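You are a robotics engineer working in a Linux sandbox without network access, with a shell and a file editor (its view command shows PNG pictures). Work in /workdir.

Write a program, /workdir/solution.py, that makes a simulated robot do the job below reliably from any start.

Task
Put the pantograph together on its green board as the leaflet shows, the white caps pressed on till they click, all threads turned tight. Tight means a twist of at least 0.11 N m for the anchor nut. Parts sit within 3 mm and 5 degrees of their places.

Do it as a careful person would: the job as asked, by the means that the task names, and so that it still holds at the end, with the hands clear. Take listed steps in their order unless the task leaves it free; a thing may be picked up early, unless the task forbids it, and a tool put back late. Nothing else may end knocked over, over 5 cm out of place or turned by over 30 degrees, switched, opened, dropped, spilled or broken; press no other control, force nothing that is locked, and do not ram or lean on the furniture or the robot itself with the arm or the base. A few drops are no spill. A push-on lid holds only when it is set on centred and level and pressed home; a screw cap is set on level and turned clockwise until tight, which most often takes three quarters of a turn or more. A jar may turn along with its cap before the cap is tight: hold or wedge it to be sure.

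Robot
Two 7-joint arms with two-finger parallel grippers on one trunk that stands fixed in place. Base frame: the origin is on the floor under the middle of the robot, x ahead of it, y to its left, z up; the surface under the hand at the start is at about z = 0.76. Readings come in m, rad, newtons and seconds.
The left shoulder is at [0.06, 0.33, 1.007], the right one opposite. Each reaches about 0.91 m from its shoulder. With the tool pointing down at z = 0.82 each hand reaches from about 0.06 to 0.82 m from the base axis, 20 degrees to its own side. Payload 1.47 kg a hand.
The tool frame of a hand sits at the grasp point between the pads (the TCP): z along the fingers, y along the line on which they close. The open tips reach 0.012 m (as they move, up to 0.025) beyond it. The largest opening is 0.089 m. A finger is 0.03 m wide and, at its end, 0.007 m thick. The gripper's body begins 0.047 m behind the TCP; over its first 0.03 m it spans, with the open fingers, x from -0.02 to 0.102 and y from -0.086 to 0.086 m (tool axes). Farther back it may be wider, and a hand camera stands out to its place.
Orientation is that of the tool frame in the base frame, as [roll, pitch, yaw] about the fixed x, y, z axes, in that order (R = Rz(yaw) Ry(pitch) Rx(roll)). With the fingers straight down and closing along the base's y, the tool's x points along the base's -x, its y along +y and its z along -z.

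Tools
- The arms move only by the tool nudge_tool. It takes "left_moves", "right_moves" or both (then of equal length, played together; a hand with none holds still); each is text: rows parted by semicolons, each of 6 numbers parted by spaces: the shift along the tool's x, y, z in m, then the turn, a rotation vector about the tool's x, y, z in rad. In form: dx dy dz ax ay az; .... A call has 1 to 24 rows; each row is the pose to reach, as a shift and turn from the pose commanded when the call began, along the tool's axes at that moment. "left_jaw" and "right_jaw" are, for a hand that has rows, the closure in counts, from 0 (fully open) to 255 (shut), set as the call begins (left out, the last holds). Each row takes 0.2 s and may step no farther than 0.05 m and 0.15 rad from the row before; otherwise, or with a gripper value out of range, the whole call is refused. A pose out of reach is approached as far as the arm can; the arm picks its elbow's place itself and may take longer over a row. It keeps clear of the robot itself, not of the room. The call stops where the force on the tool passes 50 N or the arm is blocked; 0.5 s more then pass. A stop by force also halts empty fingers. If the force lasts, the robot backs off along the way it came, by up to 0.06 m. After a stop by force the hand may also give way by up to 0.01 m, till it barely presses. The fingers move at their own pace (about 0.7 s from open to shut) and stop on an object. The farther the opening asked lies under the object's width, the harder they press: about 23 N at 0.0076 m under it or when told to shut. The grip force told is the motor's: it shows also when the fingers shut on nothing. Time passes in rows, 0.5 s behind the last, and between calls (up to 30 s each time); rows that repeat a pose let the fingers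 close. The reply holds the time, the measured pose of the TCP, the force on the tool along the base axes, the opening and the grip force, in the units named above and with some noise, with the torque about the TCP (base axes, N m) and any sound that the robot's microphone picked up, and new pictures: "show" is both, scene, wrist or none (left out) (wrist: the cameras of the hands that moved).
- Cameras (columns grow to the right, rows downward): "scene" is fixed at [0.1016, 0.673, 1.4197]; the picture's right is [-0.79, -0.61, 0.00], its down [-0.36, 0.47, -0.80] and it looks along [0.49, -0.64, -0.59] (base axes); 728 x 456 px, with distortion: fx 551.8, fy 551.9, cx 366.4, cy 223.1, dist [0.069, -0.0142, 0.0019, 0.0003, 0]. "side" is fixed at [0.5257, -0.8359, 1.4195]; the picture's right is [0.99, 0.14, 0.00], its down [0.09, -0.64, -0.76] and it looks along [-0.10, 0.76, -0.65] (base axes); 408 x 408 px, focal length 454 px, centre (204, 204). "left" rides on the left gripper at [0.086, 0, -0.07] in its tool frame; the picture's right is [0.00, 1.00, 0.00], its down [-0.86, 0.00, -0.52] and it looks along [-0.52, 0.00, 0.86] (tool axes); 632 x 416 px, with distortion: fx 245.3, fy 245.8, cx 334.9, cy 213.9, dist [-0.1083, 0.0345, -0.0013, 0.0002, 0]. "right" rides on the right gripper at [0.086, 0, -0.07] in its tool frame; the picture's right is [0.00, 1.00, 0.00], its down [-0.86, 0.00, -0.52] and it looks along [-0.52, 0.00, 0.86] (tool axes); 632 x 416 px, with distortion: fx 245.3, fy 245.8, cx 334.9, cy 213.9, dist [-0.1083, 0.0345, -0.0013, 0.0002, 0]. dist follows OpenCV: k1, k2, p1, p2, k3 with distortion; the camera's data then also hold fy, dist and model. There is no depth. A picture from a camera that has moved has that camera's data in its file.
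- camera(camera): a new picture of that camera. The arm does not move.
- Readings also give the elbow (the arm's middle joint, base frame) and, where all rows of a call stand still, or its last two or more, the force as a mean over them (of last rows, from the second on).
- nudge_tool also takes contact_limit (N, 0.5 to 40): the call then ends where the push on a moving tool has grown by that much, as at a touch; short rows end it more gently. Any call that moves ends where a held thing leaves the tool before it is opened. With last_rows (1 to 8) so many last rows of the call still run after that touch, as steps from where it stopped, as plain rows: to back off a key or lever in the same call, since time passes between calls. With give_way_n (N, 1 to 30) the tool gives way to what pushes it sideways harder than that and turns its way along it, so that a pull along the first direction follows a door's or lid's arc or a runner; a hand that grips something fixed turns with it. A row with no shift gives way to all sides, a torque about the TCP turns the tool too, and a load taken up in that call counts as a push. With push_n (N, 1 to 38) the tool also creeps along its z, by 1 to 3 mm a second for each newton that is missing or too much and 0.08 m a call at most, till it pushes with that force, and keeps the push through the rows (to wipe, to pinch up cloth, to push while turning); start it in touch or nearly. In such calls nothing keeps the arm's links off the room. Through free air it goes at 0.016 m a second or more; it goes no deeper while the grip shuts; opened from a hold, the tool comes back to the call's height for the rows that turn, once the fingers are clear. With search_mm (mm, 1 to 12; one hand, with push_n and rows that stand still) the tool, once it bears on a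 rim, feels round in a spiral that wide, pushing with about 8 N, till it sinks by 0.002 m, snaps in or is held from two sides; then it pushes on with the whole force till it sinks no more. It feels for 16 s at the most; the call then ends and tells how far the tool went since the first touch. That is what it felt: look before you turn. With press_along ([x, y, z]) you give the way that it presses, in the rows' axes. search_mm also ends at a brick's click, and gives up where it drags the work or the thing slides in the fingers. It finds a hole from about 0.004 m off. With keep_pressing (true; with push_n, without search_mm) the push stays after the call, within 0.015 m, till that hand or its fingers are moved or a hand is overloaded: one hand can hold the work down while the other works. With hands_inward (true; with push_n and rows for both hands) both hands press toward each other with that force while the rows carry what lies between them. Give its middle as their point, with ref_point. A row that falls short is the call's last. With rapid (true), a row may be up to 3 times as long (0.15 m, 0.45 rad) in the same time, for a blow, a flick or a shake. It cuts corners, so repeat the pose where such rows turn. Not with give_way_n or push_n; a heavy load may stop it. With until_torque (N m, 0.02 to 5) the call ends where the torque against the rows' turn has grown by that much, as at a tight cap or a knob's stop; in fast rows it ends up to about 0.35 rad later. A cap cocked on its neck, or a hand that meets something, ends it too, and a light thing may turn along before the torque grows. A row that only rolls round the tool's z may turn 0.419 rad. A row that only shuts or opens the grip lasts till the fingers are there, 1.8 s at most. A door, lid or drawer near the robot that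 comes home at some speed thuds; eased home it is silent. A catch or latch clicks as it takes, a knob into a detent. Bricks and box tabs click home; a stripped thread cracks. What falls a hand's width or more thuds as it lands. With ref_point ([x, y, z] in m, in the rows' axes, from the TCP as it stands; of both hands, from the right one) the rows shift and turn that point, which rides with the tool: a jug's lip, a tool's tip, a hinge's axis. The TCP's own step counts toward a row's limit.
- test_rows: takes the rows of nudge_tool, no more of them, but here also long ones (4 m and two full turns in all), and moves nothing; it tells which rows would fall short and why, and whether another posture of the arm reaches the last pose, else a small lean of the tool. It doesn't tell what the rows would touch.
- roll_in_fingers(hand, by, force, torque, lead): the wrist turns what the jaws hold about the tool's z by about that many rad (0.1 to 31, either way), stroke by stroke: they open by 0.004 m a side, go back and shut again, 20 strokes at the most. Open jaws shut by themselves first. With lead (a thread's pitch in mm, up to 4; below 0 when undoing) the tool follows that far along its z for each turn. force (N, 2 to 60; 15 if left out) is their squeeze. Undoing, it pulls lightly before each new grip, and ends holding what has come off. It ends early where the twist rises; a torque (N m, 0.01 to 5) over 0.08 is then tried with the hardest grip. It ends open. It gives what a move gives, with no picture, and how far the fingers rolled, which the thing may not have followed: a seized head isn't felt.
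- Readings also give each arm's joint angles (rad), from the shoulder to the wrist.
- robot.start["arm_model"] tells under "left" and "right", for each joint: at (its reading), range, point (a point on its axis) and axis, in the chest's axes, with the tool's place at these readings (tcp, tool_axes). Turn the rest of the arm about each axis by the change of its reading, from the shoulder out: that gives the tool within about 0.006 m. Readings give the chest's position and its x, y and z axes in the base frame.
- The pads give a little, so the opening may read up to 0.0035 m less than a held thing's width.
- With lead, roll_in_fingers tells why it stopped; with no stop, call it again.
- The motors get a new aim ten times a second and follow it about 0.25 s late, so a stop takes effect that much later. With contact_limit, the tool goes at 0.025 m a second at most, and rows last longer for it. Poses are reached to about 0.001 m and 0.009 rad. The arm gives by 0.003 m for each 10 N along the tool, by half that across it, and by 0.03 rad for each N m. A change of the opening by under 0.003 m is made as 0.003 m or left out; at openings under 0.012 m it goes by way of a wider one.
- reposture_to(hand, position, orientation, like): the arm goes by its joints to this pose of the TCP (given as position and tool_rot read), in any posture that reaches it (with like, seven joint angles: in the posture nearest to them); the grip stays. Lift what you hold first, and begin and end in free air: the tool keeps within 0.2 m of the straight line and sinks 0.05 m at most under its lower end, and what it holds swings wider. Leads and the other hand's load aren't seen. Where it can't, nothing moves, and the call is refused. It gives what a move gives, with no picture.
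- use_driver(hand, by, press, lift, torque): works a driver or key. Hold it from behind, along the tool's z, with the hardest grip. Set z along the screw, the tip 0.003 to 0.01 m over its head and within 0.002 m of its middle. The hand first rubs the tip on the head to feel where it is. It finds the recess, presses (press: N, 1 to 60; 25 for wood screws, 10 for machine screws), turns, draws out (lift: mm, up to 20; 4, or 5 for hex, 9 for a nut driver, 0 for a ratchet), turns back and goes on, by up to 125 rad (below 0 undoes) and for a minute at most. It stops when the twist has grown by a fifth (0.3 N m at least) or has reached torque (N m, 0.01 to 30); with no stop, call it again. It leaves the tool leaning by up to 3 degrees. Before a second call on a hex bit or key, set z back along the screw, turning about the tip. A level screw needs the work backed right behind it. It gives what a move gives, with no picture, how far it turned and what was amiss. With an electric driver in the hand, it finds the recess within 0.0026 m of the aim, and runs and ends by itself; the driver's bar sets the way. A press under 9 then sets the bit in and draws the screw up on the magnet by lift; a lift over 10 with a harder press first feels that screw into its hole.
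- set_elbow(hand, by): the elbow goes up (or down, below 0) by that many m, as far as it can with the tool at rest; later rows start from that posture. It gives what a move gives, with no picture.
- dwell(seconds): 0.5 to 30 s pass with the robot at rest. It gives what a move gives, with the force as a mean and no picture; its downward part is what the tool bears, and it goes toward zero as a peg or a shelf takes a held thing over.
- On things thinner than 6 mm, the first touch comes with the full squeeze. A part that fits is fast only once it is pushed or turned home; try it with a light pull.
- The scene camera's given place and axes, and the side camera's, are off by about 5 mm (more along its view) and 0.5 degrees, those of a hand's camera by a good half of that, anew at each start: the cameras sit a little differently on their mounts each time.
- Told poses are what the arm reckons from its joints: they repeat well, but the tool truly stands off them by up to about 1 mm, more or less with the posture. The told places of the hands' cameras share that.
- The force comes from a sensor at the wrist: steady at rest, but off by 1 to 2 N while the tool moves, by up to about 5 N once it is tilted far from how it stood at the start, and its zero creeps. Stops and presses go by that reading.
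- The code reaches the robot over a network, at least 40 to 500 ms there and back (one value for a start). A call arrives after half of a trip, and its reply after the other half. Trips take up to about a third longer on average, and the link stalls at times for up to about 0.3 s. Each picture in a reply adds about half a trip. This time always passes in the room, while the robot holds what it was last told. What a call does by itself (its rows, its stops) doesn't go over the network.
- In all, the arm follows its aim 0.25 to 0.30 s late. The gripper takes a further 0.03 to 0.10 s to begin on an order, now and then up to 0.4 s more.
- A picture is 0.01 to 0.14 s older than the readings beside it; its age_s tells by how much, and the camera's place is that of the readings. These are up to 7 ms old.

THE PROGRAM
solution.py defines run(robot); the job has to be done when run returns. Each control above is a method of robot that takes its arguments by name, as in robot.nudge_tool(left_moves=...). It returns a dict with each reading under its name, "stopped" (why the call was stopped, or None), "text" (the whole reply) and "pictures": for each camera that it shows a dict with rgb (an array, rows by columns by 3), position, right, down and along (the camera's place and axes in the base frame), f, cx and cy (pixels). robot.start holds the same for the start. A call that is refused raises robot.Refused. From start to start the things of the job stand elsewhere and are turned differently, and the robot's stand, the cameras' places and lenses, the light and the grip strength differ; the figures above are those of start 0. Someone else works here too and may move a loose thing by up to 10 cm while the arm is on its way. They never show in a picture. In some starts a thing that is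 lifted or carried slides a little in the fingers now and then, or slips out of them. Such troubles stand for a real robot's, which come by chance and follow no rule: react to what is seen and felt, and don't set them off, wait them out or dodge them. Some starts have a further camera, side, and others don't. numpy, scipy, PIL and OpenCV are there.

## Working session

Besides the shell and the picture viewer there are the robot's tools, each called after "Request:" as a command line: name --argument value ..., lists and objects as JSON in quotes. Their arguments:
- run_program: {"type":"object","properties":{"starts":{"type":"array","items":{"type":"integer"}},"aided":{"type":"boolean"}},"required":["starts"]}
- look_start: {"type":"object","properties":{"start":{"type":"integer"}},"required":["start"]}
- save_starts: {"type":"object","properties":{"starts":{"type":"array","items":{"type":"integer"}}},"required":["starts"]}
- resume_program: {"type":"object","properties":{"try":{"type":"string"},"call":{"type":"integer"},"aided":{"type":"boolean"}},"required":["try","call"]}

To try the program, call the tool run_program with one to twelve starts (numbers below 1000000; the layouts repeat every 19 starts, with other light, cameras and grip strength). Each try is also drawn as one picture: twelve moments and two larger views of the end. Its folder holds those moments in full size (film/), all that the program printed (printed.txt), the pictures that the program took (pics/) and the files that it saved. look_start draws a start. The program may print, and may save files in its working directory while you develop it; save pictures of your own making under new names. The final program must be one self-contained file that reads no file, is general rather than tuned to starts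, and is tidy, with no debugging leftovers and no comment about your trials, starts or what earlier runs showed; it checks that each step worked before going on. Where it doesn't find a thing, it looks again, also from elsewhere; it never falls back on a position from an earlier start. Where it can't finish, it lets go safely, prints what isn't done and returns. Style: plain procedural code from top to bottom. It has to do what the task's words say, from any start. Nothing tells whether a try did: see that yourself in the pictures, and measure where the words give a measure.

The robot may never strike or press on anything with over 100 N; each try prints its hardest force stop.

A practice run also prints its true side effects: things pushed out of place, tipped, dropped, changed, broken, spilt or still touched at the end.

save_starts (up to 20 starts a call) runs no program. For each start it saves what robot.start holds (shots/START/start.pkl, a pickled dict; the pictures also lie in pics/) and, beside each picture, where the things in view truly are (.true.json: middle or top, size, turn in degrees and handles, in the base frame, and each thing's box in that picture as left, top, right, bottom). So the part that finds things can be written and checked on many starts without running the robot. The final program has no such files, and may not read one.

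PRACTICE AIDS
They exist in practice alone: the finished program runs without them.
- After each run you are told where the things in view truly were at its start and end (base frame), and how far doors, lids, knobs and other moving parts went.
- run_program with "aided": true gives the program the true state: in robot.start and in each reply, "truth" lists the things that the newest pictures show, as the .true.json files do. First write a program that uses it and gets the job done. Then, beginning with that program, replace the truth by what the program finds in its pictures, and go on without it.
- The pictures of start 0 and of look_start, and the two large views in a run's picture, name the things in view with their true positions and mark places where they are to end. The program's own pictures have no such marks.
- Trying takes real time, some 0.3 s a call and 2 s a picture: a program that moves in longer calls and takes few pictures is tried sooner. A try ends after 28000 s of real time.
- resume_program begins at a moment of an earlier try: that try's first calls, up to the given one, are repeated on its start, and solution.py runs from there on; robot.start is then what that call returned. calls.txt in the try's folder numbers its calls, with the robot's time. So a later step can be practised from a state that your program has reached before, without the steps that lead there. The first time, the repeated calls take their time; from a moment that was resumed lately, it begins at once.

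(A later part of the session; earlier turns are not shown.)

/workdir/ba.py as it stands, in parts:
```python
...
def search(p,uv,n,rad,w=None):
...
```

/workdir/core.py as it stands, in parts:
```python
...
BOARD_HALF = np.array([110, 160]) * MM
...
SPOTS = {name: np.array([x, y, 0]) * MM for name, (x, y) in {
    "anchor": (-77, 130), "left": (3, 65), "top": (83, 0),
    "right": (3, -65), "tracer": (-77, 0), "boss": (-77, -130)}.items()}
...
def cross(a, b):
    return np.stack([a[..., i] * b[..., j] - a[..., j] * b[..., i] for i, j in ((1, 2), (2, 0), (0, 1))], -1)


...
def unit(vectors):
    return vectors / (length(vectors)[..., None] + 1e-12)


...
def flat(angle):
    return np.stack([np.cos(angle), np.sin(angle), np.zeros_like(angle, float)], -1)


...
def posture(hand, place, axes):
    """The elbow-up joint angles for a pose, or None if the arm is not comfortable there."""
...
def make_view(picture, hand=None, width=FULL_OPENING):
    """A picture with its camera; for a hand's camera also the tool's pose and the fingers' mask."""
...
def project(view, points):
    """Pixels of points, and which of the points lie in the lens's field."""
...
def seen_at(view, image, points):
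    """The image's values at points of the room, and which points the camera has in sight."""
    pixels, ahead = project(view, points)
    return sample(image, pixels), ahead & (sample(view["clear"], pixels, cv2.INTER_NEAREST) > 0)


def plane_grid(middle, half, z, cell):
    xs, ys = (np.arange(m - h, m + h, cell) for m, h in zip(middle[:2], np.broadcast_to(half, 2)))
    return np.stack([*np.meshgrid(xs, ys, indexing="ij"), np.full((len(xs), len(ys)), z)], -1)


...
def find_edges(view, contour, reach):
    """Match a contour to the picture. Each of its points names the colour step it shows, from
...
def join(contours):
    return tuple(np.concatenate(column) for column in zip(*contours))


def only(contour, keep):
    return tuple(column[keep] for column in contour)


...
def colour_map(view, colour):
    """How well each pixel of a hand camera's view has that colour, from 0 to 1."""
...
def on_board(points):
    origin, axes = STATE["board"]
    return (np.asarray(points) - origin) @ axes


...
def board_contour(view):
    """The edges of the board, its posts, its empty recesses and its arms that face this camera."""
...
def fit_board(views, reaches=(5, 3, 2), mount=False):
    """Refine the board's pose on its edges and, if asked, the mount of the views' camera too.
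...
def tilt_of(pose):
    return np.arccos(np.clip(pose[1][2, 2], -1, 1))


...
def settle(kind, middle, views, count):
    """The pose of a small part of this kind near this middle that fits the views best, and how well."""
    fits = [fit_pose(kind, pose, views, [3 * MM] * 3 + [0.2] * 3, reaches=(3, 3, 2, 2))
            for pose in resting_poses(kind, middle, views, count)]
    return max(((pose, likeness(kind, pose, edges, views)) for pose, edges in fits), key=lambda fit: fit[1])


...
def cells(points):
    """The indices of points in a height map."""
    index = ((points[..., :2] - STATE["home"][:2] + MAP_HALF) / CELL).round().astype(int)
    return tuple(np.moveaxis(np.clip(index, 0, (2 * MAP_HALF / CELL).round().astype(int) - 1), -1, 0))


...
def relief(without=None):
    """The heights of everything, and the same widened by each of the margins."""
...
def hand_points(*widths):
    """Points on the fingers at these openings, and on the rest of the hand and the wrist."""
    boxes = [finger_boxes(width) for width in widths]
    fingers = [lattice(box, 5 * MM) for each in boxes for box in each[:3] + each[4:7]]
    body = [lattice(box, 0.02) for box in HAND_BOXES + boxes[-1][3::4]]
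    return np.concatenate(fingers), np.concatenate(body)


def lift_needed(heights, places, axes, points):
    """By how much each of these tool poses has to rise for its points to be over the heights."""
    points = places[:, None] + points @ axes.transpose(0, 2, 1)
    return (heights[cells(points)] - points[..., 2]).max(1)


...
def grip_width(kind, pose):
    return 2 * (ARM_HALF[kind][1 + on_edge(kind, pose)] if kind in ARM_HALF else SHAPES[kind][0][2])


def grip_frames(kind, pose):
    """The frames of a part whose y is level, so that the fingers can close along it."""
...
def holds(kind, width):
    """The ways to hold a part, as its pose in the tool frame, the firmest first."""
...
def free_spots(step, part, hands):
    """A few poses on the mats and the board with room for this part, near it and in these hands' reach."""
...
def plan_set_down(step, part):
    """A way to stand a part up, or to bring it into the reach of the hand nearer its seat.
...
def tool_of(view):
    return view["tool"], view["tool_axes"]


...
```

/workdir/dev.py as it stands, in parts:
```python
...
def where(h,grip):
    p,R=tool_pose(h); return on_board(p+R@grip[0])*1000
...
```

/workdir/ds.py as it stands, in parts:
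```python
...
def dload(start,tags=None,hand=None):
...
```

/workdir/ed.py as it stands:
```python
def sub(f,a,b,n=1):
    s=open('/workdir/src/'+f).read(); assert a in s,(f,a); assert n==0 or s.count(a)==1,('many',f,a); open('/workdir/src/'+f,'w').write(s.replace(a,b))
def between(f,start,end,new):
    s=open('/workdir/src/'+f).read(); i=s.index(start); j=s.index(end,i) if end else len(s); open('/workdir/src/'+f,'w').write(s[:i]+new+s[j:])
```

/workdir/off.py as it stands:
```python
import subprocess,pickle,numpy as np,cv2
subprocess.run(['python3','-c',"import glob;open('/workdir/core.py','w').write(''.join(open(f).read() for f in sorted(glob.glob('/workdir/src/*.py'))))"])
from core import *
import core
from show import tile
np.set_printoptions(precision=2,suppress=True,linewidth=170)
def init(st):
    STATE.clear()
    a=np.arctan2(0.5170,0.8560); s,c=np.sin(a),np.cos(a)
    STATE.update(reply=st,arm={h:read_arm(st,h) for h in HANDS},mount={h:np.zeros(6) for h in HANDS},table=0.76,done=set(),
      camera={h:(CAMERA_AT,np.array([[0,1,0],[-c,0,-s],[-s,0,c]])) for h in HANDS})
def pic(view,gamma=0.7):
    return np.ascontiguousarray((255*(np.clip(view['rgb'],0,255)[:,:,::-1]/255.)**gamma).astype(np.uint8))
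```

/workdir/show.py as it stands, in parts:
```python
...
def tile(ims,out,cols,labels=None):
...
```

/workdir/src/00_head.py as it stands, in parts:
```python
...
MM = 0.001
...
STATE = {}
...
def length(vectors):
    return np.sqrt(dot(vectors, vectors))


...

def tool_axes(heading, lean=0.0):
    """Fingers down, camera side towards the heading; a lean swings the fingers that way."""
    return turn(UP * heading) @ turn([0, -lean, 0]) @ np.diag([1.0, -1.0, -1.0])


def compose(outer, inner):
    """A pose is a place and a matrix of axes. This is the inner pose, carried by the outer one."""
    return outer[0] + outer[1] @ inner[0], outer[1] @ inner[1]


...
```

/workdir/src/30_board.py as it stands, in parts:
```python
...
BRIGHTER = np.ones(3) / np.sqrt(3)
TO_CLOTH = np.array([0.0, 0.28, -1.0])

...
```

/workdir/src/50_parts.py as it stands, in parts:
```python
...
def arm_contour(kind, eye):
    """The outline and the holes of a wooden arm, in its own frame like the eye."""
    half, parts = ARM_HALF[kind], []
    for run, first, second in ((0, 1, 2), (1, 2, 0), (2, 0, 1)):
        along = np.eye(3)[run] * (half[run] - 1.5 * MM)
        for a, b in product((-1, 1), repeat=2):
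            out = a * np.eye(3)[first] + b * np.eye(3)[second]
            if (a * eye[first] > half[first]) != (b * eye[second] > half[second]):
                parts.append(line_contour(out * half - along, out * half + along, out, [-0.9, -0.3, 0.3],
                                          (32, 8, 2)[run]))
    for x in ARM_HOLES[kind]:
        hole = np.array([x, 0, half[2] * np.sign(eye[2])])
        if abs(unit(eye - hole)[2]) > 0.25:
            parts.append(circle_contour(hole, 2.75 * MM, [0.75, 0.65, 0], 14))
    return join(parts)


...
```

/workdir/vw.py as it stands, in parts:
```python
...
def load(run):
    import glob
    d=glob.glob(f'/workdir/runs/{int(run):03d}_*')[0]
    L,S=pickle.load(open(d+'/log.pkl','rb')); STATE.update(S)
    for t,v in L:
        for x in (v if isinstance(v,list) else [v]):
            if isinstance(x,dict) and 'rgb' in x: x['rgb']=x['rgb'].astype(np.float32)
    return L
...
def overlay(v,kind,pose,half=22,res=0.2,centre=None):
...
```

```bash
cd /workdir; cat > rl.py <<'EOF'
from vw import *
import glob,time
NAME={'pivot foot':'foot','tracer foot':'tracer','pivot cap':'cap','anchor nut':'nut','ring weight':'ring','lead holder':'holder','long arm':'long','short arm':'short','setting board':'board'}
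class Run:
    def __init__(s,run,start=None):
        s.dir=[d for d in sorted(glob.glob('/workdir/runs/%03d_*'%run)) if start is None or d.endswith('start%d'%start)][0]
        s.LOG,s.RAW,s.ST,s.CALLS=pickle.load(open(s.dir+'/log.pkl','rb')); s.use()
        s.lines=open(s.dir+'/printed.txt').read().split('\n')
    def use(s,n=None):
        STATE.clear(); STATE.update(s.ST)
        if n:
            r=s.RAW[n-1]; STATE.update(board=r['board'],done=list(r['done']),held=r['held']); STATE['reply']=s.CALLS[r['call']-1][2]
            if 'loose' in r: STATE['loose']=r['loose']
    def view(s,n):
        r=s.RAW[n-1]; p=dict(r['picture']); p['rgb']=cv2.imdecode(p['rgb'],1); v=make_view(p,r['hand'],r['width']); v['truth']=r['truth']; v['n']=n; return v
    def truth(s,n,kind,near=None):
        T=[t for t in s.RAW[n-1]['truth'] or [] if NAME.get(t['name'])==kind]
        if near is not None: T=sorted(T,key=lambda t:length(np.array(t['centre'])-near))
        return T[0] if T else None
    def marks(s,pat):
        import re
        return [(int(re.search(r'#(\d+) c',l).group(1)),l) for l in s.lines if re.search(pat,l) and '#' in l]
def board_overlay(v,scale=2,reach=3):
    im=cv2.resize(pic(v,0.6),None,fx=scale,fy=scale,interpolation=cv2.INTER_CUBIC)
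    P,N,off,size,found=find_edges(v,board_contour(v),reach)
    px=project(v,P)[0]
    for p,o,s,f in zip(px,off,size,found):
        cv2.circle(im,tuple(((p+0.5)*scale-0.5).round().astype(int)),1,(255,0,255) if f and abs(o/s)<0.8 else (0,255,255) if f else (0,0,255),-1)
    return np.ascontiguousarray(im[::-1,::-1])
EOF
python3 - <<'EOF'
from rl import *
R=Run(27,6); R.use(161); v=R.view(161)
a=board_overlay(v); R.use(162); b=board_overlay(v)
cv2.imwrite('v/a.png',np.vstack([a,b]))
EOF
```

```text
(no output)
```

View /workdir/v/a.png

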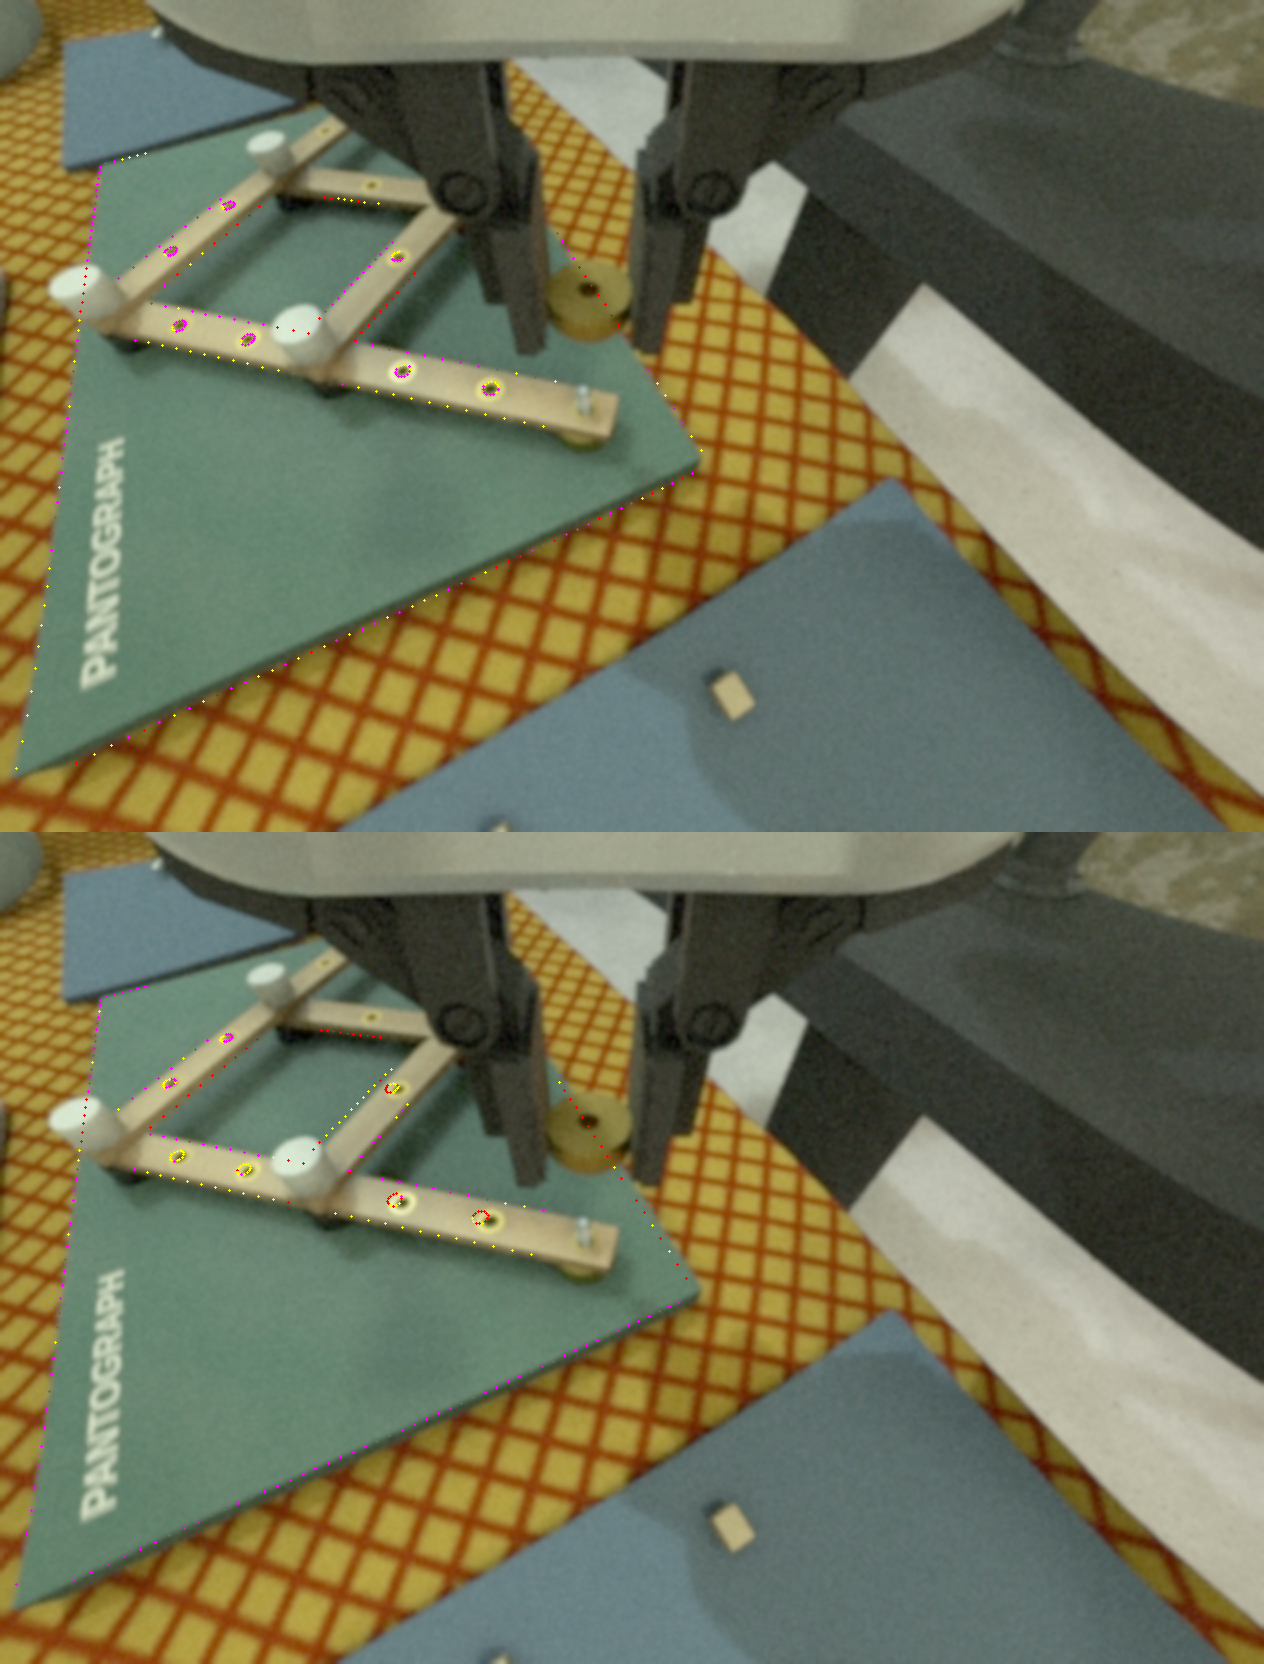

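```bash
cd /workdir; cat > bias.py <<'EOF'
from rl import *
import core
def cols(R):
    for hand,ns in (('right',range(1,9)),('left',range(9,17))):
        R.use(17); B=[];Y=[];L=[]
        for n in ns:
            v=R.view(n)
            for name,out in (('board',B),('yellow',Y),('lattice',L)):
                m=colour_map(v,name)>0.9
                out.append(np.median(v['rgb'][m],0))
        b,y,l=[np.median(x,0) for x in (B,Y,L)]
        c=unit(np.cross(b,y-l)); c*=np.sign(c@y)
        print(hand,b,y,l,c,c@y)
for s in (25,6): cols(Run(27,s))
from ds import dload
for s in range(38,57,2):
    V,L=dload(s,['cal'],'right'); B=[];Y=[];Lt=[]
    for v in V:
        for name,out in (('board',B),('yellow',Y),('lattice',Lt)):
            m=colour_map(v,name)>0.9; out.append(np.median(v['rgb'][m],0))
    b,y,l=[np.median(x,0) for x in (B,Y,Lt)]; c=unit(np.cross(b,y-l)); c*=np.sign(c@y); print(s,b,y,l,c,c@y)
EOF
python3 bias.py
```

```text
right [59.14 86.48 61.99] [134.82 103.92  27.89] [100.82  44.93   4.75] [ 0.87 -0.39 -0.29] 69.21947
left [48.5  73.62 54.61] [109.3   87.24  22.9 ] [83.85 40.57  4.72] [ 0.88 -0.37 -0.29] 57.723125
right [54.52 84.57 62.81] [126.88 102.48  27.95] [96.55 48.19  6.02] [ 0.89 -0.4  -0.22] 64.75233
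left [51.44 77.94 56.23] [118.09  94.65  25.06] [86.62 37.52  4.54] [ 0.88 -0.39 -0.27] 60.518616
38 [46.44 75.65 57.5 ] [113.3   95.02  25.62] [80.39 37.63  4.35] [ 0.88 -0.47 -0.09] 52.50322
40 [60.84 94.24 69.68] [143.67 117.69  32.98] [103.16  43.94   5.99] [ 0.89 -0.4  -0.23] 72.325066
42 [54.48 84.15 64.55] [118.9   99.09  29.18] [87.94 39.05  5.39] [ 0.89 -0.33 -0.32] 63.431374
44 [55.03 81.39 61.72] [125.87  98.61  27.3 ] [91.68 39.65  4.73] [ 0.88 -0.42 -0.22] 62.648224
46 [49.65 79.69 61.6 ] [116.36  98.04  27.56] [84.95 40.49  5.41] [ 0.89 -0.42 -0.18] 57.790855
48 [56.01 87.59 65.86] [127.63 106.18  29.81] [90.98 40.14  5.04] [ 0.89 -0.42 -0.2 ] 62.906635
50 [62.49 94.57 67.49] [140.65 114.08  30.86] [104.38  47.99   5.53] [ 0.88 -0.37 -0.3 ] 72.54242
52 [44.64 65.77 46.43] [99.58 78.9  18.47] [74.96 35.73  3.3 ] [ 0.87 -0.4  -0.27] 50.197292
54 [46.85 81.36 65.99] [107.39  96.72  29.1 ] [77.28 42.45  6.04] [ 0.88 -0.47 -0.05] 47.96187
56 [54.53 84.71 64.43] [125.3  103.97  29.43] [90.76 39.34  4.92] [ 0.89 -0.38 -0.26] 64.60602
```

```bash
cd /workdir; cat > bias.py <<'EOF'
from rl import *
import core,collections
def classes(v):
    eye=on_board(v['place']); C=board_contour(v); P=on_board(C[0]); cl=np.empty(len(P),object)
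    edge=(np.abs(np.abs(P[:,:2])-BOARD_HALF)<1e-5).any(1)&(P[:,2]<1e-4)
    cl[:]='arm'
    cl[edge&(P[:,2]>-1e-4)]='far'; cl[edge&(P[:,2]<-1e-3)]='near'
    cl[~edge&(np.abs(P[:,2])<1e-4)]='recess'
    col=C[3]
    cl[~edge&(np.abs(col-[0.75,0.65,0]).sum(1)<1e-6)]='hole'
    post=np.min([length((P-SPOTS[n])[:,:2]) for n in ('anchor','boss')],0)<0.012
    cl[post]='post'
    out=C[2]
    cl[(cl=='arm')&(out[:,2]<0)]='armlow'
    return C,cl
def ev(R,show=False):
    S=collections.defaultdict(list); out=[]
    groups=[list(range(n-2,n+1)) for n,l in R.marks('^check')]+[[n,n+1] for n,l in R.marks('^gripped') for n in [n+1] if R.RAW[n]['held']]
    for g in groups:
        R.use(g[0]); V=[R.view(n) for n in g]; b0=STATE['board']
        if len(g)==3: STATE['board']=R.RAW[min(g[-1],len(R.RAW)-1)]['board']; b0=STATE['board']
        share,doubt=fit_board(V,(8,5,3,2,2))
        for v in V:
            C,cl=classes(v)
            for k in set(cl):
                P,N,off,size,found=find_edges(v,only(C,cl==k),3)
                S[k]+=list(np.where(found,off/size,np.nan))
        out.append((share,length(STATE['board'][0]-b0[0])*1000))
        if show: print(g,V[0]['hand'],round(share,2),(STATE['board'][0]-b0[0])*1000)
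    for k,x in sorted(S.items()):
        x=np.array(x); print('   %-7s n %5d found %.2f median %.2f mad %.2f'%(k,len(x),np.isfinite(x).mean(),np.nanmedian(x),np.nanmedian(np.abs(x-np.nanmedian(x)))))
    print(np.mean(out,0),np.min(out,0),np.max(out,0))
if __name__=='__main__':
  for s in (25,6):
    R=Run(27,s)
    for vec in ([0,0.28,-1],[0.88,-0.41,-0.23]):
        core.TO_CLOTH=np.array(vec); print(s,vec); ev(R)
EOF
python3 bias.py
```

```text
25 [0, 0.28, -1]
   arm     n  2964 found 0.96 median 0.02 mad 0.23
   armlow  n  2682 found 0.75 median -0.07 mad 0.39
   far     n  6712 found 0.96 median 0.12 mad 0.43
   hole    n  4325 found 0.98 median -0.25 mad 0.34
   near    n   472 found 0.74 median -0.18 mad 0.37
   post    n   809 found 0.92 median -0.09 mad 0.24
   recess  n   624 found 0.92 median -0.22 mad 0.18
[0.78 0.58] [0.58 0.  ] [0.92 4.44]
25 [0.88, -0.41, -0.23]
   arm     n  2961 found 0.96 median 0.12 mad 0.21
   armlow  n  2680 found 0.74 median -0.06 mad 0.35
   far     n  6719 found 0.93 median -0.07 mad 0.29
   hole    n  4332 found 0.98 median -0.26 mad 0.33
   near    n   475 found 0.95 median -0.12 mad 0.26
   post    n   811 found 0.92 median -0.06 mad 0.21
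   recess  n   627 found 0.91 median -0.14 mad 0.20
[0.84 0.59] [0.72 0.07] [0.96 2.55]
6 [0, 0.28, -1]
   arm     n  2937 found 0.96 median -0.05 mad 0.29
   armlow  n  2691 found 0.73 median -0.19 mad 0.57
   far     n  6622 found 0.97 median 0.09 mad 0.48
   hole    n  4295 found 0.98 median -0.10 mad 0.39
   near    n   391 found 0.82 median -0.49 mad 0.60
   post    n   681 found 0.90 median -0.19 mad 0.27
   recess  n   547 found 0.91 median -0.30 mad 0.26
[0.72 0.63] [0.41 0.01] [0.84 6.2 ]
6 [0.88, -0.41, -0.23]
   arm     n  2925 found 0.96 median 0.01 mad 0.33
   armlow  n  2702 found 0.73 median -0.12 mad 0.54
   far     n  6630 found 0.93 median -0.02 mad 0.28
   hole    n  4289 found 0.99 median -0.09 mad 0.39
   near    n   389 found 0.97 median -0.08 mad 0.30
   post    n   685 found 0.90 median -0.17 mad 0.26
   recess  n   548 found 0.91 median -0.13 mad 0.21
[0.81 0.57] [0.65 0.04] [0.97 1.51]
```

```bash
cd /workdir; python3 - <<'EOF'
from ed import *
sub('30_board.py','TO_CLOTH = np.array([0.0, 0.28, -1.0])','''# A step from the board to the cloth that neither shade on the board nor the cloth's pattern shows.
TO_CLOTH = np.array([0.88, -0.41, -0.23])''')
EOF
python3 - <<'EOF'
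from bias import *
orig=core.arm_contour
for s in (25,6):
    R=Run(27,s); R.use(150); v=R.view(150 if s==25 else 112); print(np.median(v['rgb'][colour_map(v,'wood')>0.9],0))
    for vec in ([-0.65,0.76,0],[-0.6,0.3,0.6],[-0.75,0.5,0.3],[-0.8,0.2,0.4]):
        def ac(kind,eye):
            P,T,O,C=orig(kind,eye); C=C.copy(); low=(O[:,2]*np.sign(eye[2])<0); C[low]=vec; return P,T,O,C
        core.arm_contour=ac; print(s,vec); ev(R)
EOF
```

```text
[61.01 50.85 26.45]
25 [-0.65, 0.76, 0]
   arm     n  2960 found 0.96 median 0.12 mad 0.23
   armlow  n  2680 found 0.39 median 0.31 mad 0.57
   far     n  6719 found 0.93 median -0.07 mad 0.28
   hole    n  4329 found 0.98 median -0.27 mad 0.33
   near    n   475 found 0.95 median -0.10 mad 0.27
   post    n   811 found 0.92 median -0.06 mad 0.22
   recess  n   627 found 0.91 median -0.14 mad 0.20
[0.79 0.59] [0.62 0.04] [0.96 2.55]
25 [-0.6, 0.3, 0.6]
   arm     n  2961 found 0.96 median 0.11 mad 0.24
   armlow  n  2679 found 0.69 median 0.15 mad 1.08
   far     n  6720 found 0.93 median -0.07 mad 0.28
   hole    n  4328 found 0.98 median -0.27 mad 0.33
   near    n   475 found 0.95 median -0.09 mad 0.27
   post    n   811 found 0.92 median -0.05 mad 0.21
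   recess  n   627 found 0.91 median -0.14 mad 0.20
[0.79 0.59] [0.64 0.06] [0.96 2.55]
25 [-0.75, 0.5, 0.3]
   arm     n  2959 found 0.96 median 0.13 mad 0.22
   armlow  n  2680 found 0.87 median 0.05 mad 0.40
   far     n  6718 found 0.93 median -0.07 mad 0.29
   hole    n  4331 found 0.98 median -0.27 mad 0.34
   near    n   475 found 0.95 median -0.13 mad 0.27
   post    n   811 found 0.92 median -0.06 mad 0.21
   recess  n   627 found 0.91 median -0.14 mad 0.20
[0.84 0.59] [0.7  0.05] [0.97 2.55]
25 [-0.8, 0.2, 0.4]
   arm     n  2961 found 0.96 median 0.12 mad 0.22
   armlow  n  2680 found 0.85 median -0.04 mad 0.35
   far     n  6718 found 0.93 median -0.07 mad 0.30
   hole    n  4333 found 0.98 median -0.26 mad 0.33
   near    n   475 found 0.95 median -0.11 mad 0.27
   post    n   811 found 0.92 median -0.06 mad 0.21
   recess  n   627 found 0.91 median -0.14 mad 0.20
[0.85 0.59] [0.74 0.06] [0.97 2.54]
[122.87 104.7   57.85]
6 [-0.65, 0.76, 0]
   arm     n  2925 found 0.96 median -0.00 mad 0.33
   armlow  n  2702 found 0.36 median 0.05 mad 0.76
   far     n  6629 found 0.93 median -0.03 mad 0.28
   hole    n  4290 found 0.99 median -0.11 mad 0.39
   near    n   389 found 0.97 median -0.10 mad 0.30
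   post    n   685 found 0.90 median -0.17 mad 0.26
   recess  n   548 found 0.91 median -0.13 mad 0.21
[0.76 0.56] [0.56 0.07] [0.97 1.51]
6 [-0.6, 0.3, 0.6]
   arm     n  2934 found 0.96 median -0.01 mad 0.33
   armlow  n  2692 found 0.70 median -0.19 mad 1.13
   far     n  6628 found 0.93 median -0.03 mad 0.28
   hole    n  4290 found 0.99 median -0.11 mad 0.39
   near    n   389 found 0.97 median -0.10 mad 0.31
   post    n   685 found 0.90 median -0.17 mad 0.27
   recess  n   548 found 0.91 median -0.13 mad 0.21
[0.77 0.56] [0.57 0.09] [0.97 1.51]
6 [-0.75, 0.5, 0.3]
   arm     n  2934 found 0.96 median 0.01 mad 0.32
   armlow  n  2693 found 0.86 median 0.04 mad 0.54
   far     n  6628 found 0.93 median -0.03 mad 0.28
   hole    n  4291 found 0.99 median -0.11 mad 0.39
   near    n   389 found 0.97 median -0.12 mad 0.29
   post    n   685 found 0.90 median -0.17 mad 0.26
   recess  n   548 found 0.91 median -0.13 mad 0.21
[0.81 0.56] [0.62 0.04] [0.97 1.51]
6 [-0.8, 0.2, 0.4]
   arm     n  2925 found 0.96 median 0.01 mad 0.32
   armlow  n  2703 found 0.83 median -0.09 mad 0.52
   far     n  6630 found 0.92 median -0.02 mad 0.29
   hole    n  4288 found 0.99 median -0.10 mad 0.38
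   near    n   389 found 0.97 median -0.10 mad 0.31
   post    n   685 found 0.90 median -0.17 mad 0.26
   recess  n   548 found 0.91 median -0.13 mad 0.21
[0.82 0.56] [0.65 0.04] [0.97 1.51]
```

```bash
cd /workdir; python3 - <<'EOF'
from ed import *
sub('50_parts.py','[-0.9, -0.3, 0.3]','[-0.8, 0.25, 0.35]')
EOF
cat > held.py <<'EOF'
from rl import *
OFF={'foot':9,'tracer':9,'cap':0,'nut':-2.5,'ring':0,'holder':-1,'long':0,'short':0}
def rep(R):
    for n,l in R.marks('^gripped'):
        kind=l.split()[1]
        ns=[n]+[m for m in range(n+1,n+4) if m<=len(R.RAW) and R.RAW[m-1]['held']]
        out=[]
        for m in ns:
            R.use(m); v=R.view(m); g=(R.RAW[m]['held'] if m<len(R.RAW) and R.RAW[m]['held'] else R.RAW[m-1]['held'])
            if not g: continue
            est=compose(tool_of(v),g['grip']); c=est[0]+est[1][:,2]*OFF[kind]*MM
            t=R.truth(m,kind,c)
            if t is None: out.append('none'); continue
            tc=np.array(t['centre'])
            out.append('%s tilt %d err %s'%(np.round((tc-v['tool'])@v['tool_axes']*1000,1),t['tilt'],np.round((c-tc)@v['tool_axes']*1000,1)))
        print(n,kind,v['hand'][0],' | '.join(out))
if __name__=='__main__':
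    import sys
    for a in sys.argv[2:]: rep(Run(int(sys.argv[1]),int(a)))
EOF
python3 held.py 27 25 6
```

```text
49 foot l [ 0.2  0.8 14.2] tilt 0 err [-0.1 -1.5  0.2] | [ 0.2  0.6 13.9] tilt 1 err [-0.1 -0.3  0.1] | [ 0.6  0.7 13.8] tilt 2 err [-0.5 -0.4  0.3]
59 foot r 
81 foot r [ 1.9  0.2 14.1] tilt 0 err [-1.5  0.   0.2] | [ 0.4 -0.7 13.8] tilt 0 err [-0.   0.9 -0. ] | [ 0.5  0.  13.9] tilt 3 err [-0.1  0.2 -0.1] | [-0.2  0.2 13.6] tilt 3 err [ 0.5 -0.   0.2]
94 foot r [ 1.1 -0.1 14.7] tilt 0 err [-0.5  0.3  0.1] | [ 1.7  0.4 14.6] tilt 0 err [-1.1 -0.2  0.2] | [ 1.4  0.7 14.8] tilt 0 err [-0.8 -0.4 -0. ]
104 tracer r [ 1.6 -0.3 14.1] tilt 0 err [-1.3  0.9  0.3] | [ 1.1  1.  14.3] tilt 0 err [-1.2 -0.8 -0.2] | [ 0.7  1.  14.7] tilt 0 err [-0.8 -0.8 -0.6]
114 long l [29.4  0.4 24.9] tilt 0 err [ 0.2 -0.2 -0.2] | [30.9  0.6 25.4] tilt 0 err [-1.3 -0.4 -0.9] | [29.7  0.7 25.2] tilt 0 err [-0.1 -0.5 -0.7]
124 short l [-0.1  0.7 19.8] tilt 1 err [-0.3 -0.5 -0.2] | [ 0.3  1.2 19.5] tilt 1 err [-0.3 -0.9 -0.3] | [ 0.3  0.7 19.4] tilt 1 err [-0.2 -0.4 -0.1]
134 long l [-29.7   0.3  24.3] tilt 0 err [-1.  -0.2  0.2] | [-31.2   1.   24.8] tilt 0 err [-0.  -0.8  0.2] | [-31.3   0.5  25.4] tilt 0 err [ 0.1 -0.4 -0.4]
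144 short l [ 0.6  0.6 20.2] tilt 0 err [-0.9 -0.3 -0.9] | [-0.6  0.7 19.7] tilt 1 err [ 0.6 -0.5 -0.7] | [ 0.1  0.7 20.2] tilt 1 err [-0.  -0.5 -1.2]
154 cap r [ 1.4  0.9 18.9] tilt 0 err [-1.8 -0.7  0.5] | [ 1.3  0.2 19. ] tilt 1 err [-1.6 -0.1  0.4] | [ 0.8  0.5 19.6] tilt 1 err [-1.2 -0.4 -0.1]
164 cap r [ 1.2  0.8 19.2] tilt 0 err [-1.6 -0.7  0.5] | [ 1.2  0.8 19.1] tilt 0 err [-1.6 -0.7  0.6] | [ 0.5  1.3 20.1] tilt 0 err [-0.9 -1.3 -0.4]
174 cap r [ 1.4  0.8 19.4] tilt 0 err [-1.7 -0.7  0.6] | [ 1.2  0.5 20.4] tilt 0 err [-1.4 -0.5 -0.4] | [ 2.   1.  19.8] tilt 0 err [-2.2 -0.9  0.2]
184 cap r [ 1.7  0.6 26.4] tilt 1 err [-2.  -0.5  0.5] | [ 1.1  0.9 26.7] tilt 1 err [-1.4 -0.8  0.2] | [ 1.1  1.3 26.9] tilt 1 err [-1.4 -1.2  0. ]
194 nut r [ 1.6  0.7 22.8] tilt 0 err [-1.2 -0.7  0.1] | [ 2.2  0.6 22.4] tilt 0 err [-1.8 -0.5  0.6] | [ 1.1  0.7 22.8] tilt 0 err [-0.7 -0.7  0.2] | [ 1.6  0.9 22.6] tilt 0 err [-1.2 -0.9  0.3]
209 holder r [-10.1   0.9  23.7] tilt 90 err [ 0.4 -0.6 -0.4] | [-9.5  0.7 24.8] tilt 1 err [-0.3 -0.4 -1.5] | [-10.1   0.8  23.8] tilt 1 err [ 0.3 -0.5 -0.6]
219 ring r [-9.1  0.9 23.8] tilt 0 err [-1.  -0.8 -0.2] | [-8.7  0.8 23.1] tilt 0 err [-1.4 -0.6  0.4] | [-8.9  0.7 23.8] tilt 0 err [-1.2 -0.6 -0.2]
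34 foot r [-0.2 -0.  15.1] tilt 1 err [0.2 0.2 0.2] | [-0.5 -0.3 15.1] tilt 1 err [ 0.   0.3 -0.2] | [-0.4  0.2 15.1] tilt 1 err [-0.1 -0.2 -0.3]
44 foot r [-0.1 -0.3 15.8] tilt 0 err [0.5 0.4 0.2] | [ 0.6 -0.3 15.6] tilt 0 err [-0.3  0.4 -0.2] | [ 0.  -0.3 15.9] tilt 3 err [ 0.3  0.5 -0.5]
54 foot l [-0.1 -0.5 14.8] tilt 0 err [0.2 0.3 0.2] | [-0.6 -0.6 14.5] tilt 0 err [0.7 0.4 0.4] | [-0.6 -1.1 14.8] tilt 0 err [0.7 0.9 0.1]
64 tracer r [-0.5  0.  15. ] tilt 0 err [ 0.3 -0.4  0.2] | [-0.1 -0.  15.3] tilt 0 err [-0.7 -0.1 -0.5] | [-0.5 -0.4 14.8] tilt 1 err [-0.3  0.4 -0. ]
74 long l [-31.1  -0.1  23.9] tilt 0 err [0.5 0.1 0.6] | [-30.9  -0.5  24. ] tilt 1 err [ 0.8  0.5 -0. ] | [-30.7   0.1  24.4] tilt 0 err [ 0.6 -0.  -0.4]
84 short l [-0.7 -0.9 18.7] tilt 1 err [0.1 1.  0.5] | [-0.5 -0.1 19.2] tilt 0 err [-0.1  0.2 -0. ] | [-1.1 -0.3 19.6] tilt 0 err [ 0.4  0.4 -0.4] | [-0.4 -0.2 19.4] tilt 0 err [-0.3  0.3 -0.2]
97 long l [-30.6  -0.1  23.6] tilt 2 err [-0.2  0.2  0.6] | [-30.4  -0.2  24.1] tilt 2 err [-0.3  0.2  0. ] | [-29.9  -0.5  23.9] tilt 2 err [-0.8  0.6  0.2]
107 short l [-1.2  0.3 18.6] tilt 3 err [ 0.4 -0.1  0.5] | [-0.5 -0.  18.5] tilt 1 err [-0.3  0.1  0.4] | [-0.4 -0.6 18.4] tilt 1 err [-0.4  0.7  0.5]
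117 cap r [-0.6 -0.4 19. ] tilt 0 err [-0.2  0.5  0.5] | [-0.  -0.2 20. ] tilt 0 err [-0.7  0.3 -0.4] | [-0.8  0.  19.5] tilt 0 err [0.  0.1 0.1]
130 cap r [-0.3  0.2 19.2] tilt 0 err [-0.9 -0.2  0.5] | [-0.7 -0.3 20.1] tilt 0 err [-0.6  0.3 -0.4] | [-0.9 -0.2 19.5] tilt 0 err [-0.4  0.2  0.2]
140 cap l [-0.1 -0.9 19.1] tilt 1 err [-0.4  1.1  0.5] | [-0.3  0.  19.6] tilt 1 err [-0.2  0.2  0.1] | [-0.  -0.5 19.6] tilt 1 err [-0.4  0.7  0.1]
150 cap r [-0.4  0.1 25.5] tilt 0 err [-0.8  0.   0.6] | [-0.6  0.5 26.3] tilt 0 err [-0.6 -0.4 -0.2] | [-0.4  0.4 26.7] tilt 0 err [-0.7 -0.3 -0.6]
160 nut r [ 0.4  0.1 22.1] tilt 1 err [-0.   0.5  0.1] | [ 0.8 -0.1 22.8] tilt 1 err [-0.5  0.7 -0.5] | [ 0.6  0.4 22.6] tilt 1 err [-0.3  0.2 -0.3] | [-0.2  0.2 22.4] tilt 0 err [ 0.5  0.4 -0.1]
185 nut l [ 5.6 -0.9 21.9] tilt 1 err [-0.2  0.7  0.1] | [ 4.7 -0.1 21.3] tilt 1 err [ 0.7 -0.   0.7] | [ 4.7 -0.2 22.2] tilt 1 err [ 0.8 -0.  -0.2]
195 holder r 
212 holder r 
217 holder r 
237 holder r 
```

```bash
cd /workdir; python3 - <<'EOF'
from rl import *
ims=[];lab=[]
for s,ns in ((25,(205,206,207,208,209,210,211)),(6,(191,192,193,194,205,206,207))):
    R=Run(27,s)
    for n in ns:
        R.use(n); v=R.view(n); t=R.truth(n,'holder')
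        ims.append(overlay(v,None,(np.array(t['centre']),None),32,0.25)); lab.append(f'{s} {n} yaw {t["yaw"]}')
tile(ims,'v/a.png',7,lab)
R=Run(27,6); R.use(246); part=[p for p in STATE['loose'] if p['kind']=='holder'][0]; print(part)
t=time.time(); print(plan_set_down('holder',part),time.time()-t)
print(free_spots('holder',part,{'right'}))
EOF
```

```text
{'kind': 'holder', 'pose': (array([ 0.58, -0.33,  0.77]), array([[ 0.03,  0.01, -1.  ],
       [-0.09, -1.  , -0.02],
       [-1.  ,  0.09, -0.03]])), 'score': 6}
None 8.229366302490234
[(np.float64(0.003893704185799199), array([ 0.58, -0.33,  0.77]), array([[1., 0., 0.],
       [0., 1., 0.],
       [0., 0., 1.]])), (np.float64(0.003893704185799199), array([ 0.58, -0.33,  0.77]), array([[ 0.97, -0.26,  0.  ],
       [ 0.26,  0.97,  0.  ],
       [ 0.  ,  0.  ,  1.  ]])), (np.float64(0.003893704185799199), array([ 0.58, -0.33,  0.77]), array([[-0.97, -0.26,  0.  ],
       [ 0.26, -0.97,  0.  ],
       [ 0.  ,  0.  ,  1.  ]]))]
```

View /workdir/v/a.png

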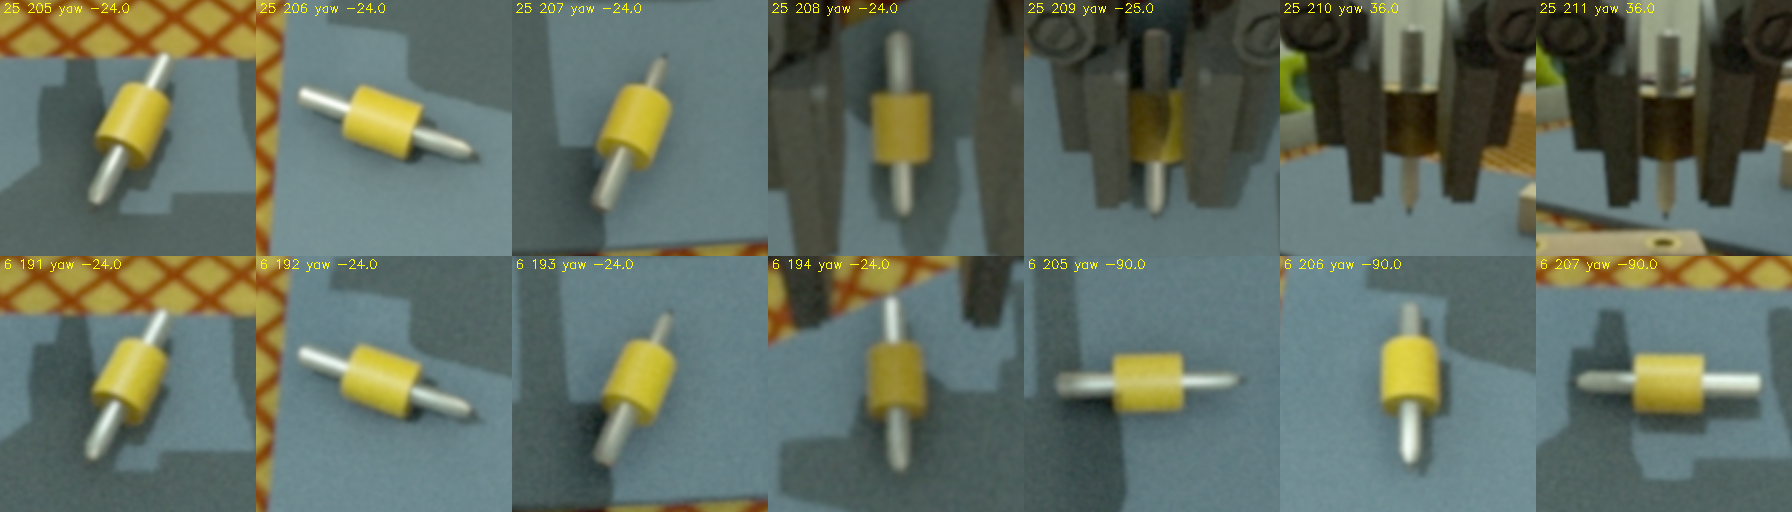

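```bash
cd /workdir; cat > hold2.py <<'EOF'
from rl import *
def profile(v,pose,colour='grey'):
    o,z=pose[0],pose[1][:,2]; side=unit(cross(z,o-v['place']))
    zs=np.arange(-27,27.1,1)*MM; ss=np.arange(-4.5,4.6,0.5)*MM
    P=o+zs[:,None,None]*z+ss[None,:,None]*side
    val,ok=seen_at(v,colour_map(v,colour),P); rgb=seen_at(v,v['rgb'],P)[0]
    return val,rgb,ok
if __name__=='__main__':
  ims=[];lab=[]
  for s in (25,6):
    R=Run(27,s)
    for n,l in R.marks('^inspect holder')[:5]:
        R.use(n); V=[R.view(m) for m in range(n-2,n+1)]; t=R.truth(n,'holder')
        pose,sc=settle('holder',np.array(t['centre']),V,8)
        y=np.radians(t['yaw'])
        if pose[1][:,2]@flat(y)<0: pose=(pose[0],pose[1]*[1,-1,-1])
        out=[]
        for v in V:
            val,rgb,ok=profile(v,pose); w=val.sum(1)*0.5; d=(w-w[::-1])[27:]
            out.append(round(d[13:23].mean(),2))
            im=pic({'rgb':rgb.transpose(1,0,2)},0.6); m=np.dstack([val.T*255]*3).astype(np.uint8)
            ims.append(cv2.resize(np.vstack([im,m]),None,fx=8,fy=4,interpolation=cv2.INTER_NEAREST)); lab.append(f'{s} {v["n"]}')
        print(s,n,t['yaw'],out)
  tile(ims,'v/a.png',3,lab)
EOF
python3 hold2.py
python3 - <<'EOF'
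from rl import *
import core
R=Run(27,6); R.use(246); part=[p for p in STATE['loose'] if p['kind']=='holder'][0]
bs=core.best_stance; log=[]
def b(hand,choices,hold,width,maps,bound):
    r=bs(hand,choices,hold,width,maps,bound); log.append((hand,len(choices[0]),r is not None)); return r
core.best_stance=b
plan_set_down('holder',part)
import collections; print(collections.Counter(log)); print(part['pose'][0]*1000, STATE['table'][cells(part['pose'][0]+plane_grid([0,0],0.02,0,0.004))]*1000)
EOF
```

```text
25 207 -24.0 [np.float32(-0.11), np.float32(-1.04), np.float32(-1.66)]
6 193 -24.0 [np.float32(-0.19), np.float32(-1.29), np.float32(-1.92)]
6 198 -90.0 [np.float32(2.84), np.float32(-0.3), np.float32(1.29)]
6 201 -90.0 [np.float32(2.62), np.float32(-0.19), np.float32(0.8)]
6 204 -90.0 [np.float32(-2.83), np.float32(-0.01), np.float32(-0.0)]
6 207 -90.0 [np.float32(3.19), np.float32(-0.4), np.float32(1.34)]
Counter({('right', 6, False): 526, ('left', 6, True): 477, ('left', 2, False): 477, ('left', 6, False): 227, ('right', 6, True): 178, ('right', 2, False): 178})
[ 579.16 -331.38  773.72] [[766. 766. 766. 766. 766. 766. 766. 766. 766. 766.]
 [766. 766. 766. 766. 766. 766. 766. 766. 766. 766.]
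 [766. 766. 766. 766. 766. 766. 766. 766. 766. 766.]
 [766. 766. 766. 766. 766. 766. 766. 766. 766. 766.]
 [766. 766. 766. 766. 766. 766. 766. 766. 766. 766.]
 [766. 766. 766. 766. 766. 766. 766. 766. 766. 766.]
 [766. 766. 766. 766. 766. 766. 766. 766. 766. 766.]
 [766. 766. 766. 766. 766. 766. 766. 766. 766. 766.]
 [766. 766. 766. 766. 766. 766. 766. 766. 766. 766.]
 [766. 766. 766. 766. 766. 766. 766. 766. 766. 766.]]
```

View /workdir/v/a.png

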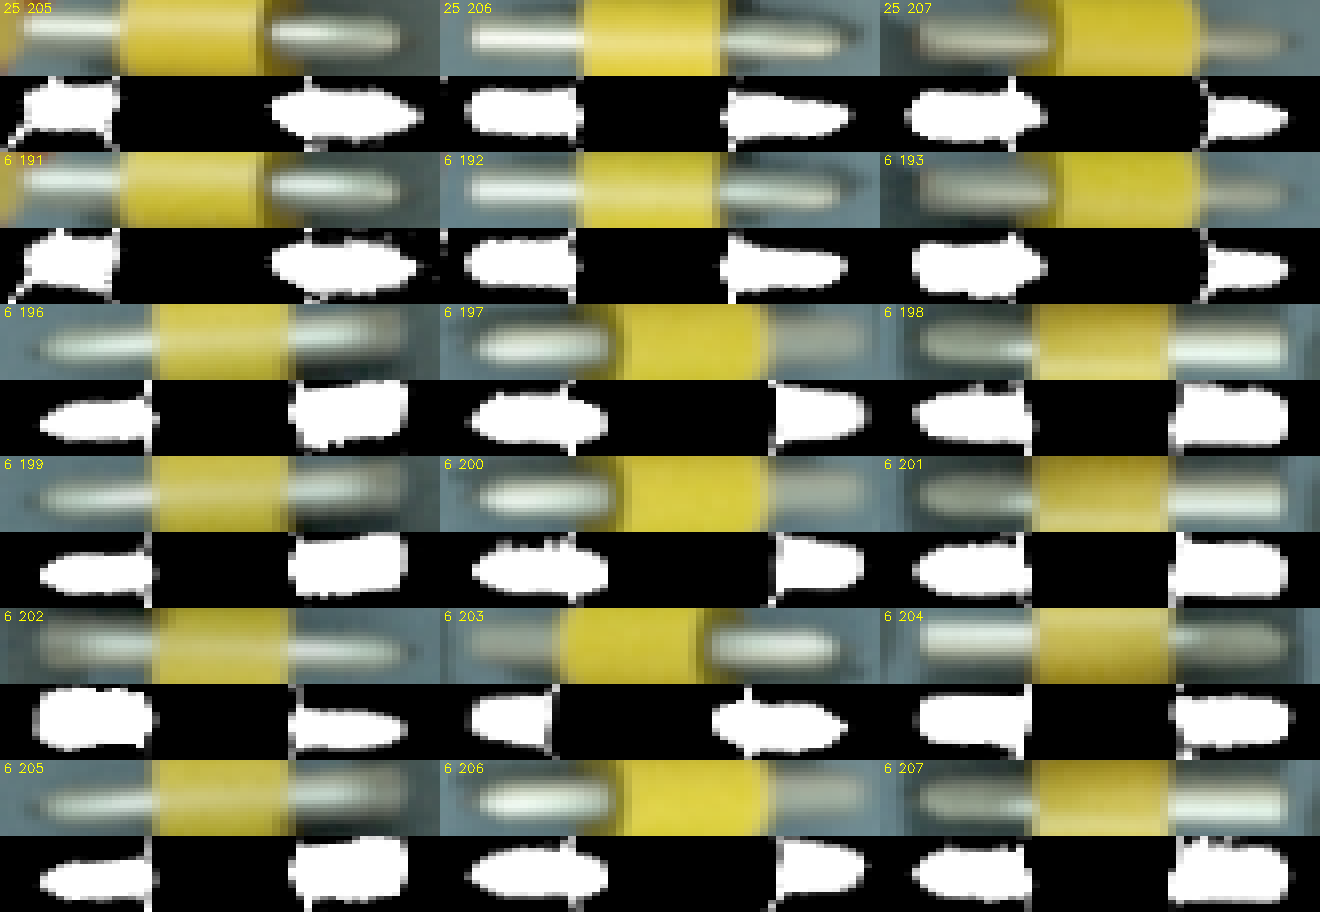

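```bash
cd /workdir; python3 - <<'EOF'
from rl import *
import core
R=Run(27,6); R.use(246); part=[p for p in STATE['loose'] if p['kind']=='holder'][0]
print([(p['kind'],p['pose'][0]) for p in STATE['loose']], STATE['shunned'])
pose=part['pose']; fr=grip_frames('holder',pose); print(fr, np.degrees(tilt_of(pose)))
maps=relief(without=part)
for cost,hold in holds('holder',0.014):
    if cost<0.02 and abs(abs(hold[1][2,0])-1)<1e-3:
        axes=fr@hold[1].T; places=pose[0]-axes@hold[0]
        f,b=hand_points(0.014,0.025)
        print(cost,hold[0]*1000,-axes[:,2,2],lift_needed(maps[1],places,axes,f)*1000,[posture('right',p,a) for p,a in zip(places,axes)])
print(grip_width('holder',pose))
EOF
```

```text
[('ring', array([ 0.4 , -0.32,  0.77])), ('holder', array([ 0.58, -0.33,  0.77]))] []
[[[ 0.03  0.02 -1.  ]
  [ 0.   -1.   -0.02]
  [-1.    0.   -0.03]]

 [[-0.03 -0.02 -1.  ]
  [-0.    1.   -0.02]
  [ 1.    0.   -0.03]]] 91.49866128460904
0.0 [ 0.    0.   19.43] [-1.  1.] [52.29 -1.83] [None, array([-0.  ,  0.4 ,  0.  ,  2.07,  0.  ,  0.65, -0.02])]
0.0 [ 0.    0.   19.43] [ 1. -1.] [-1.83 52.29] [None, None]
0.014
```

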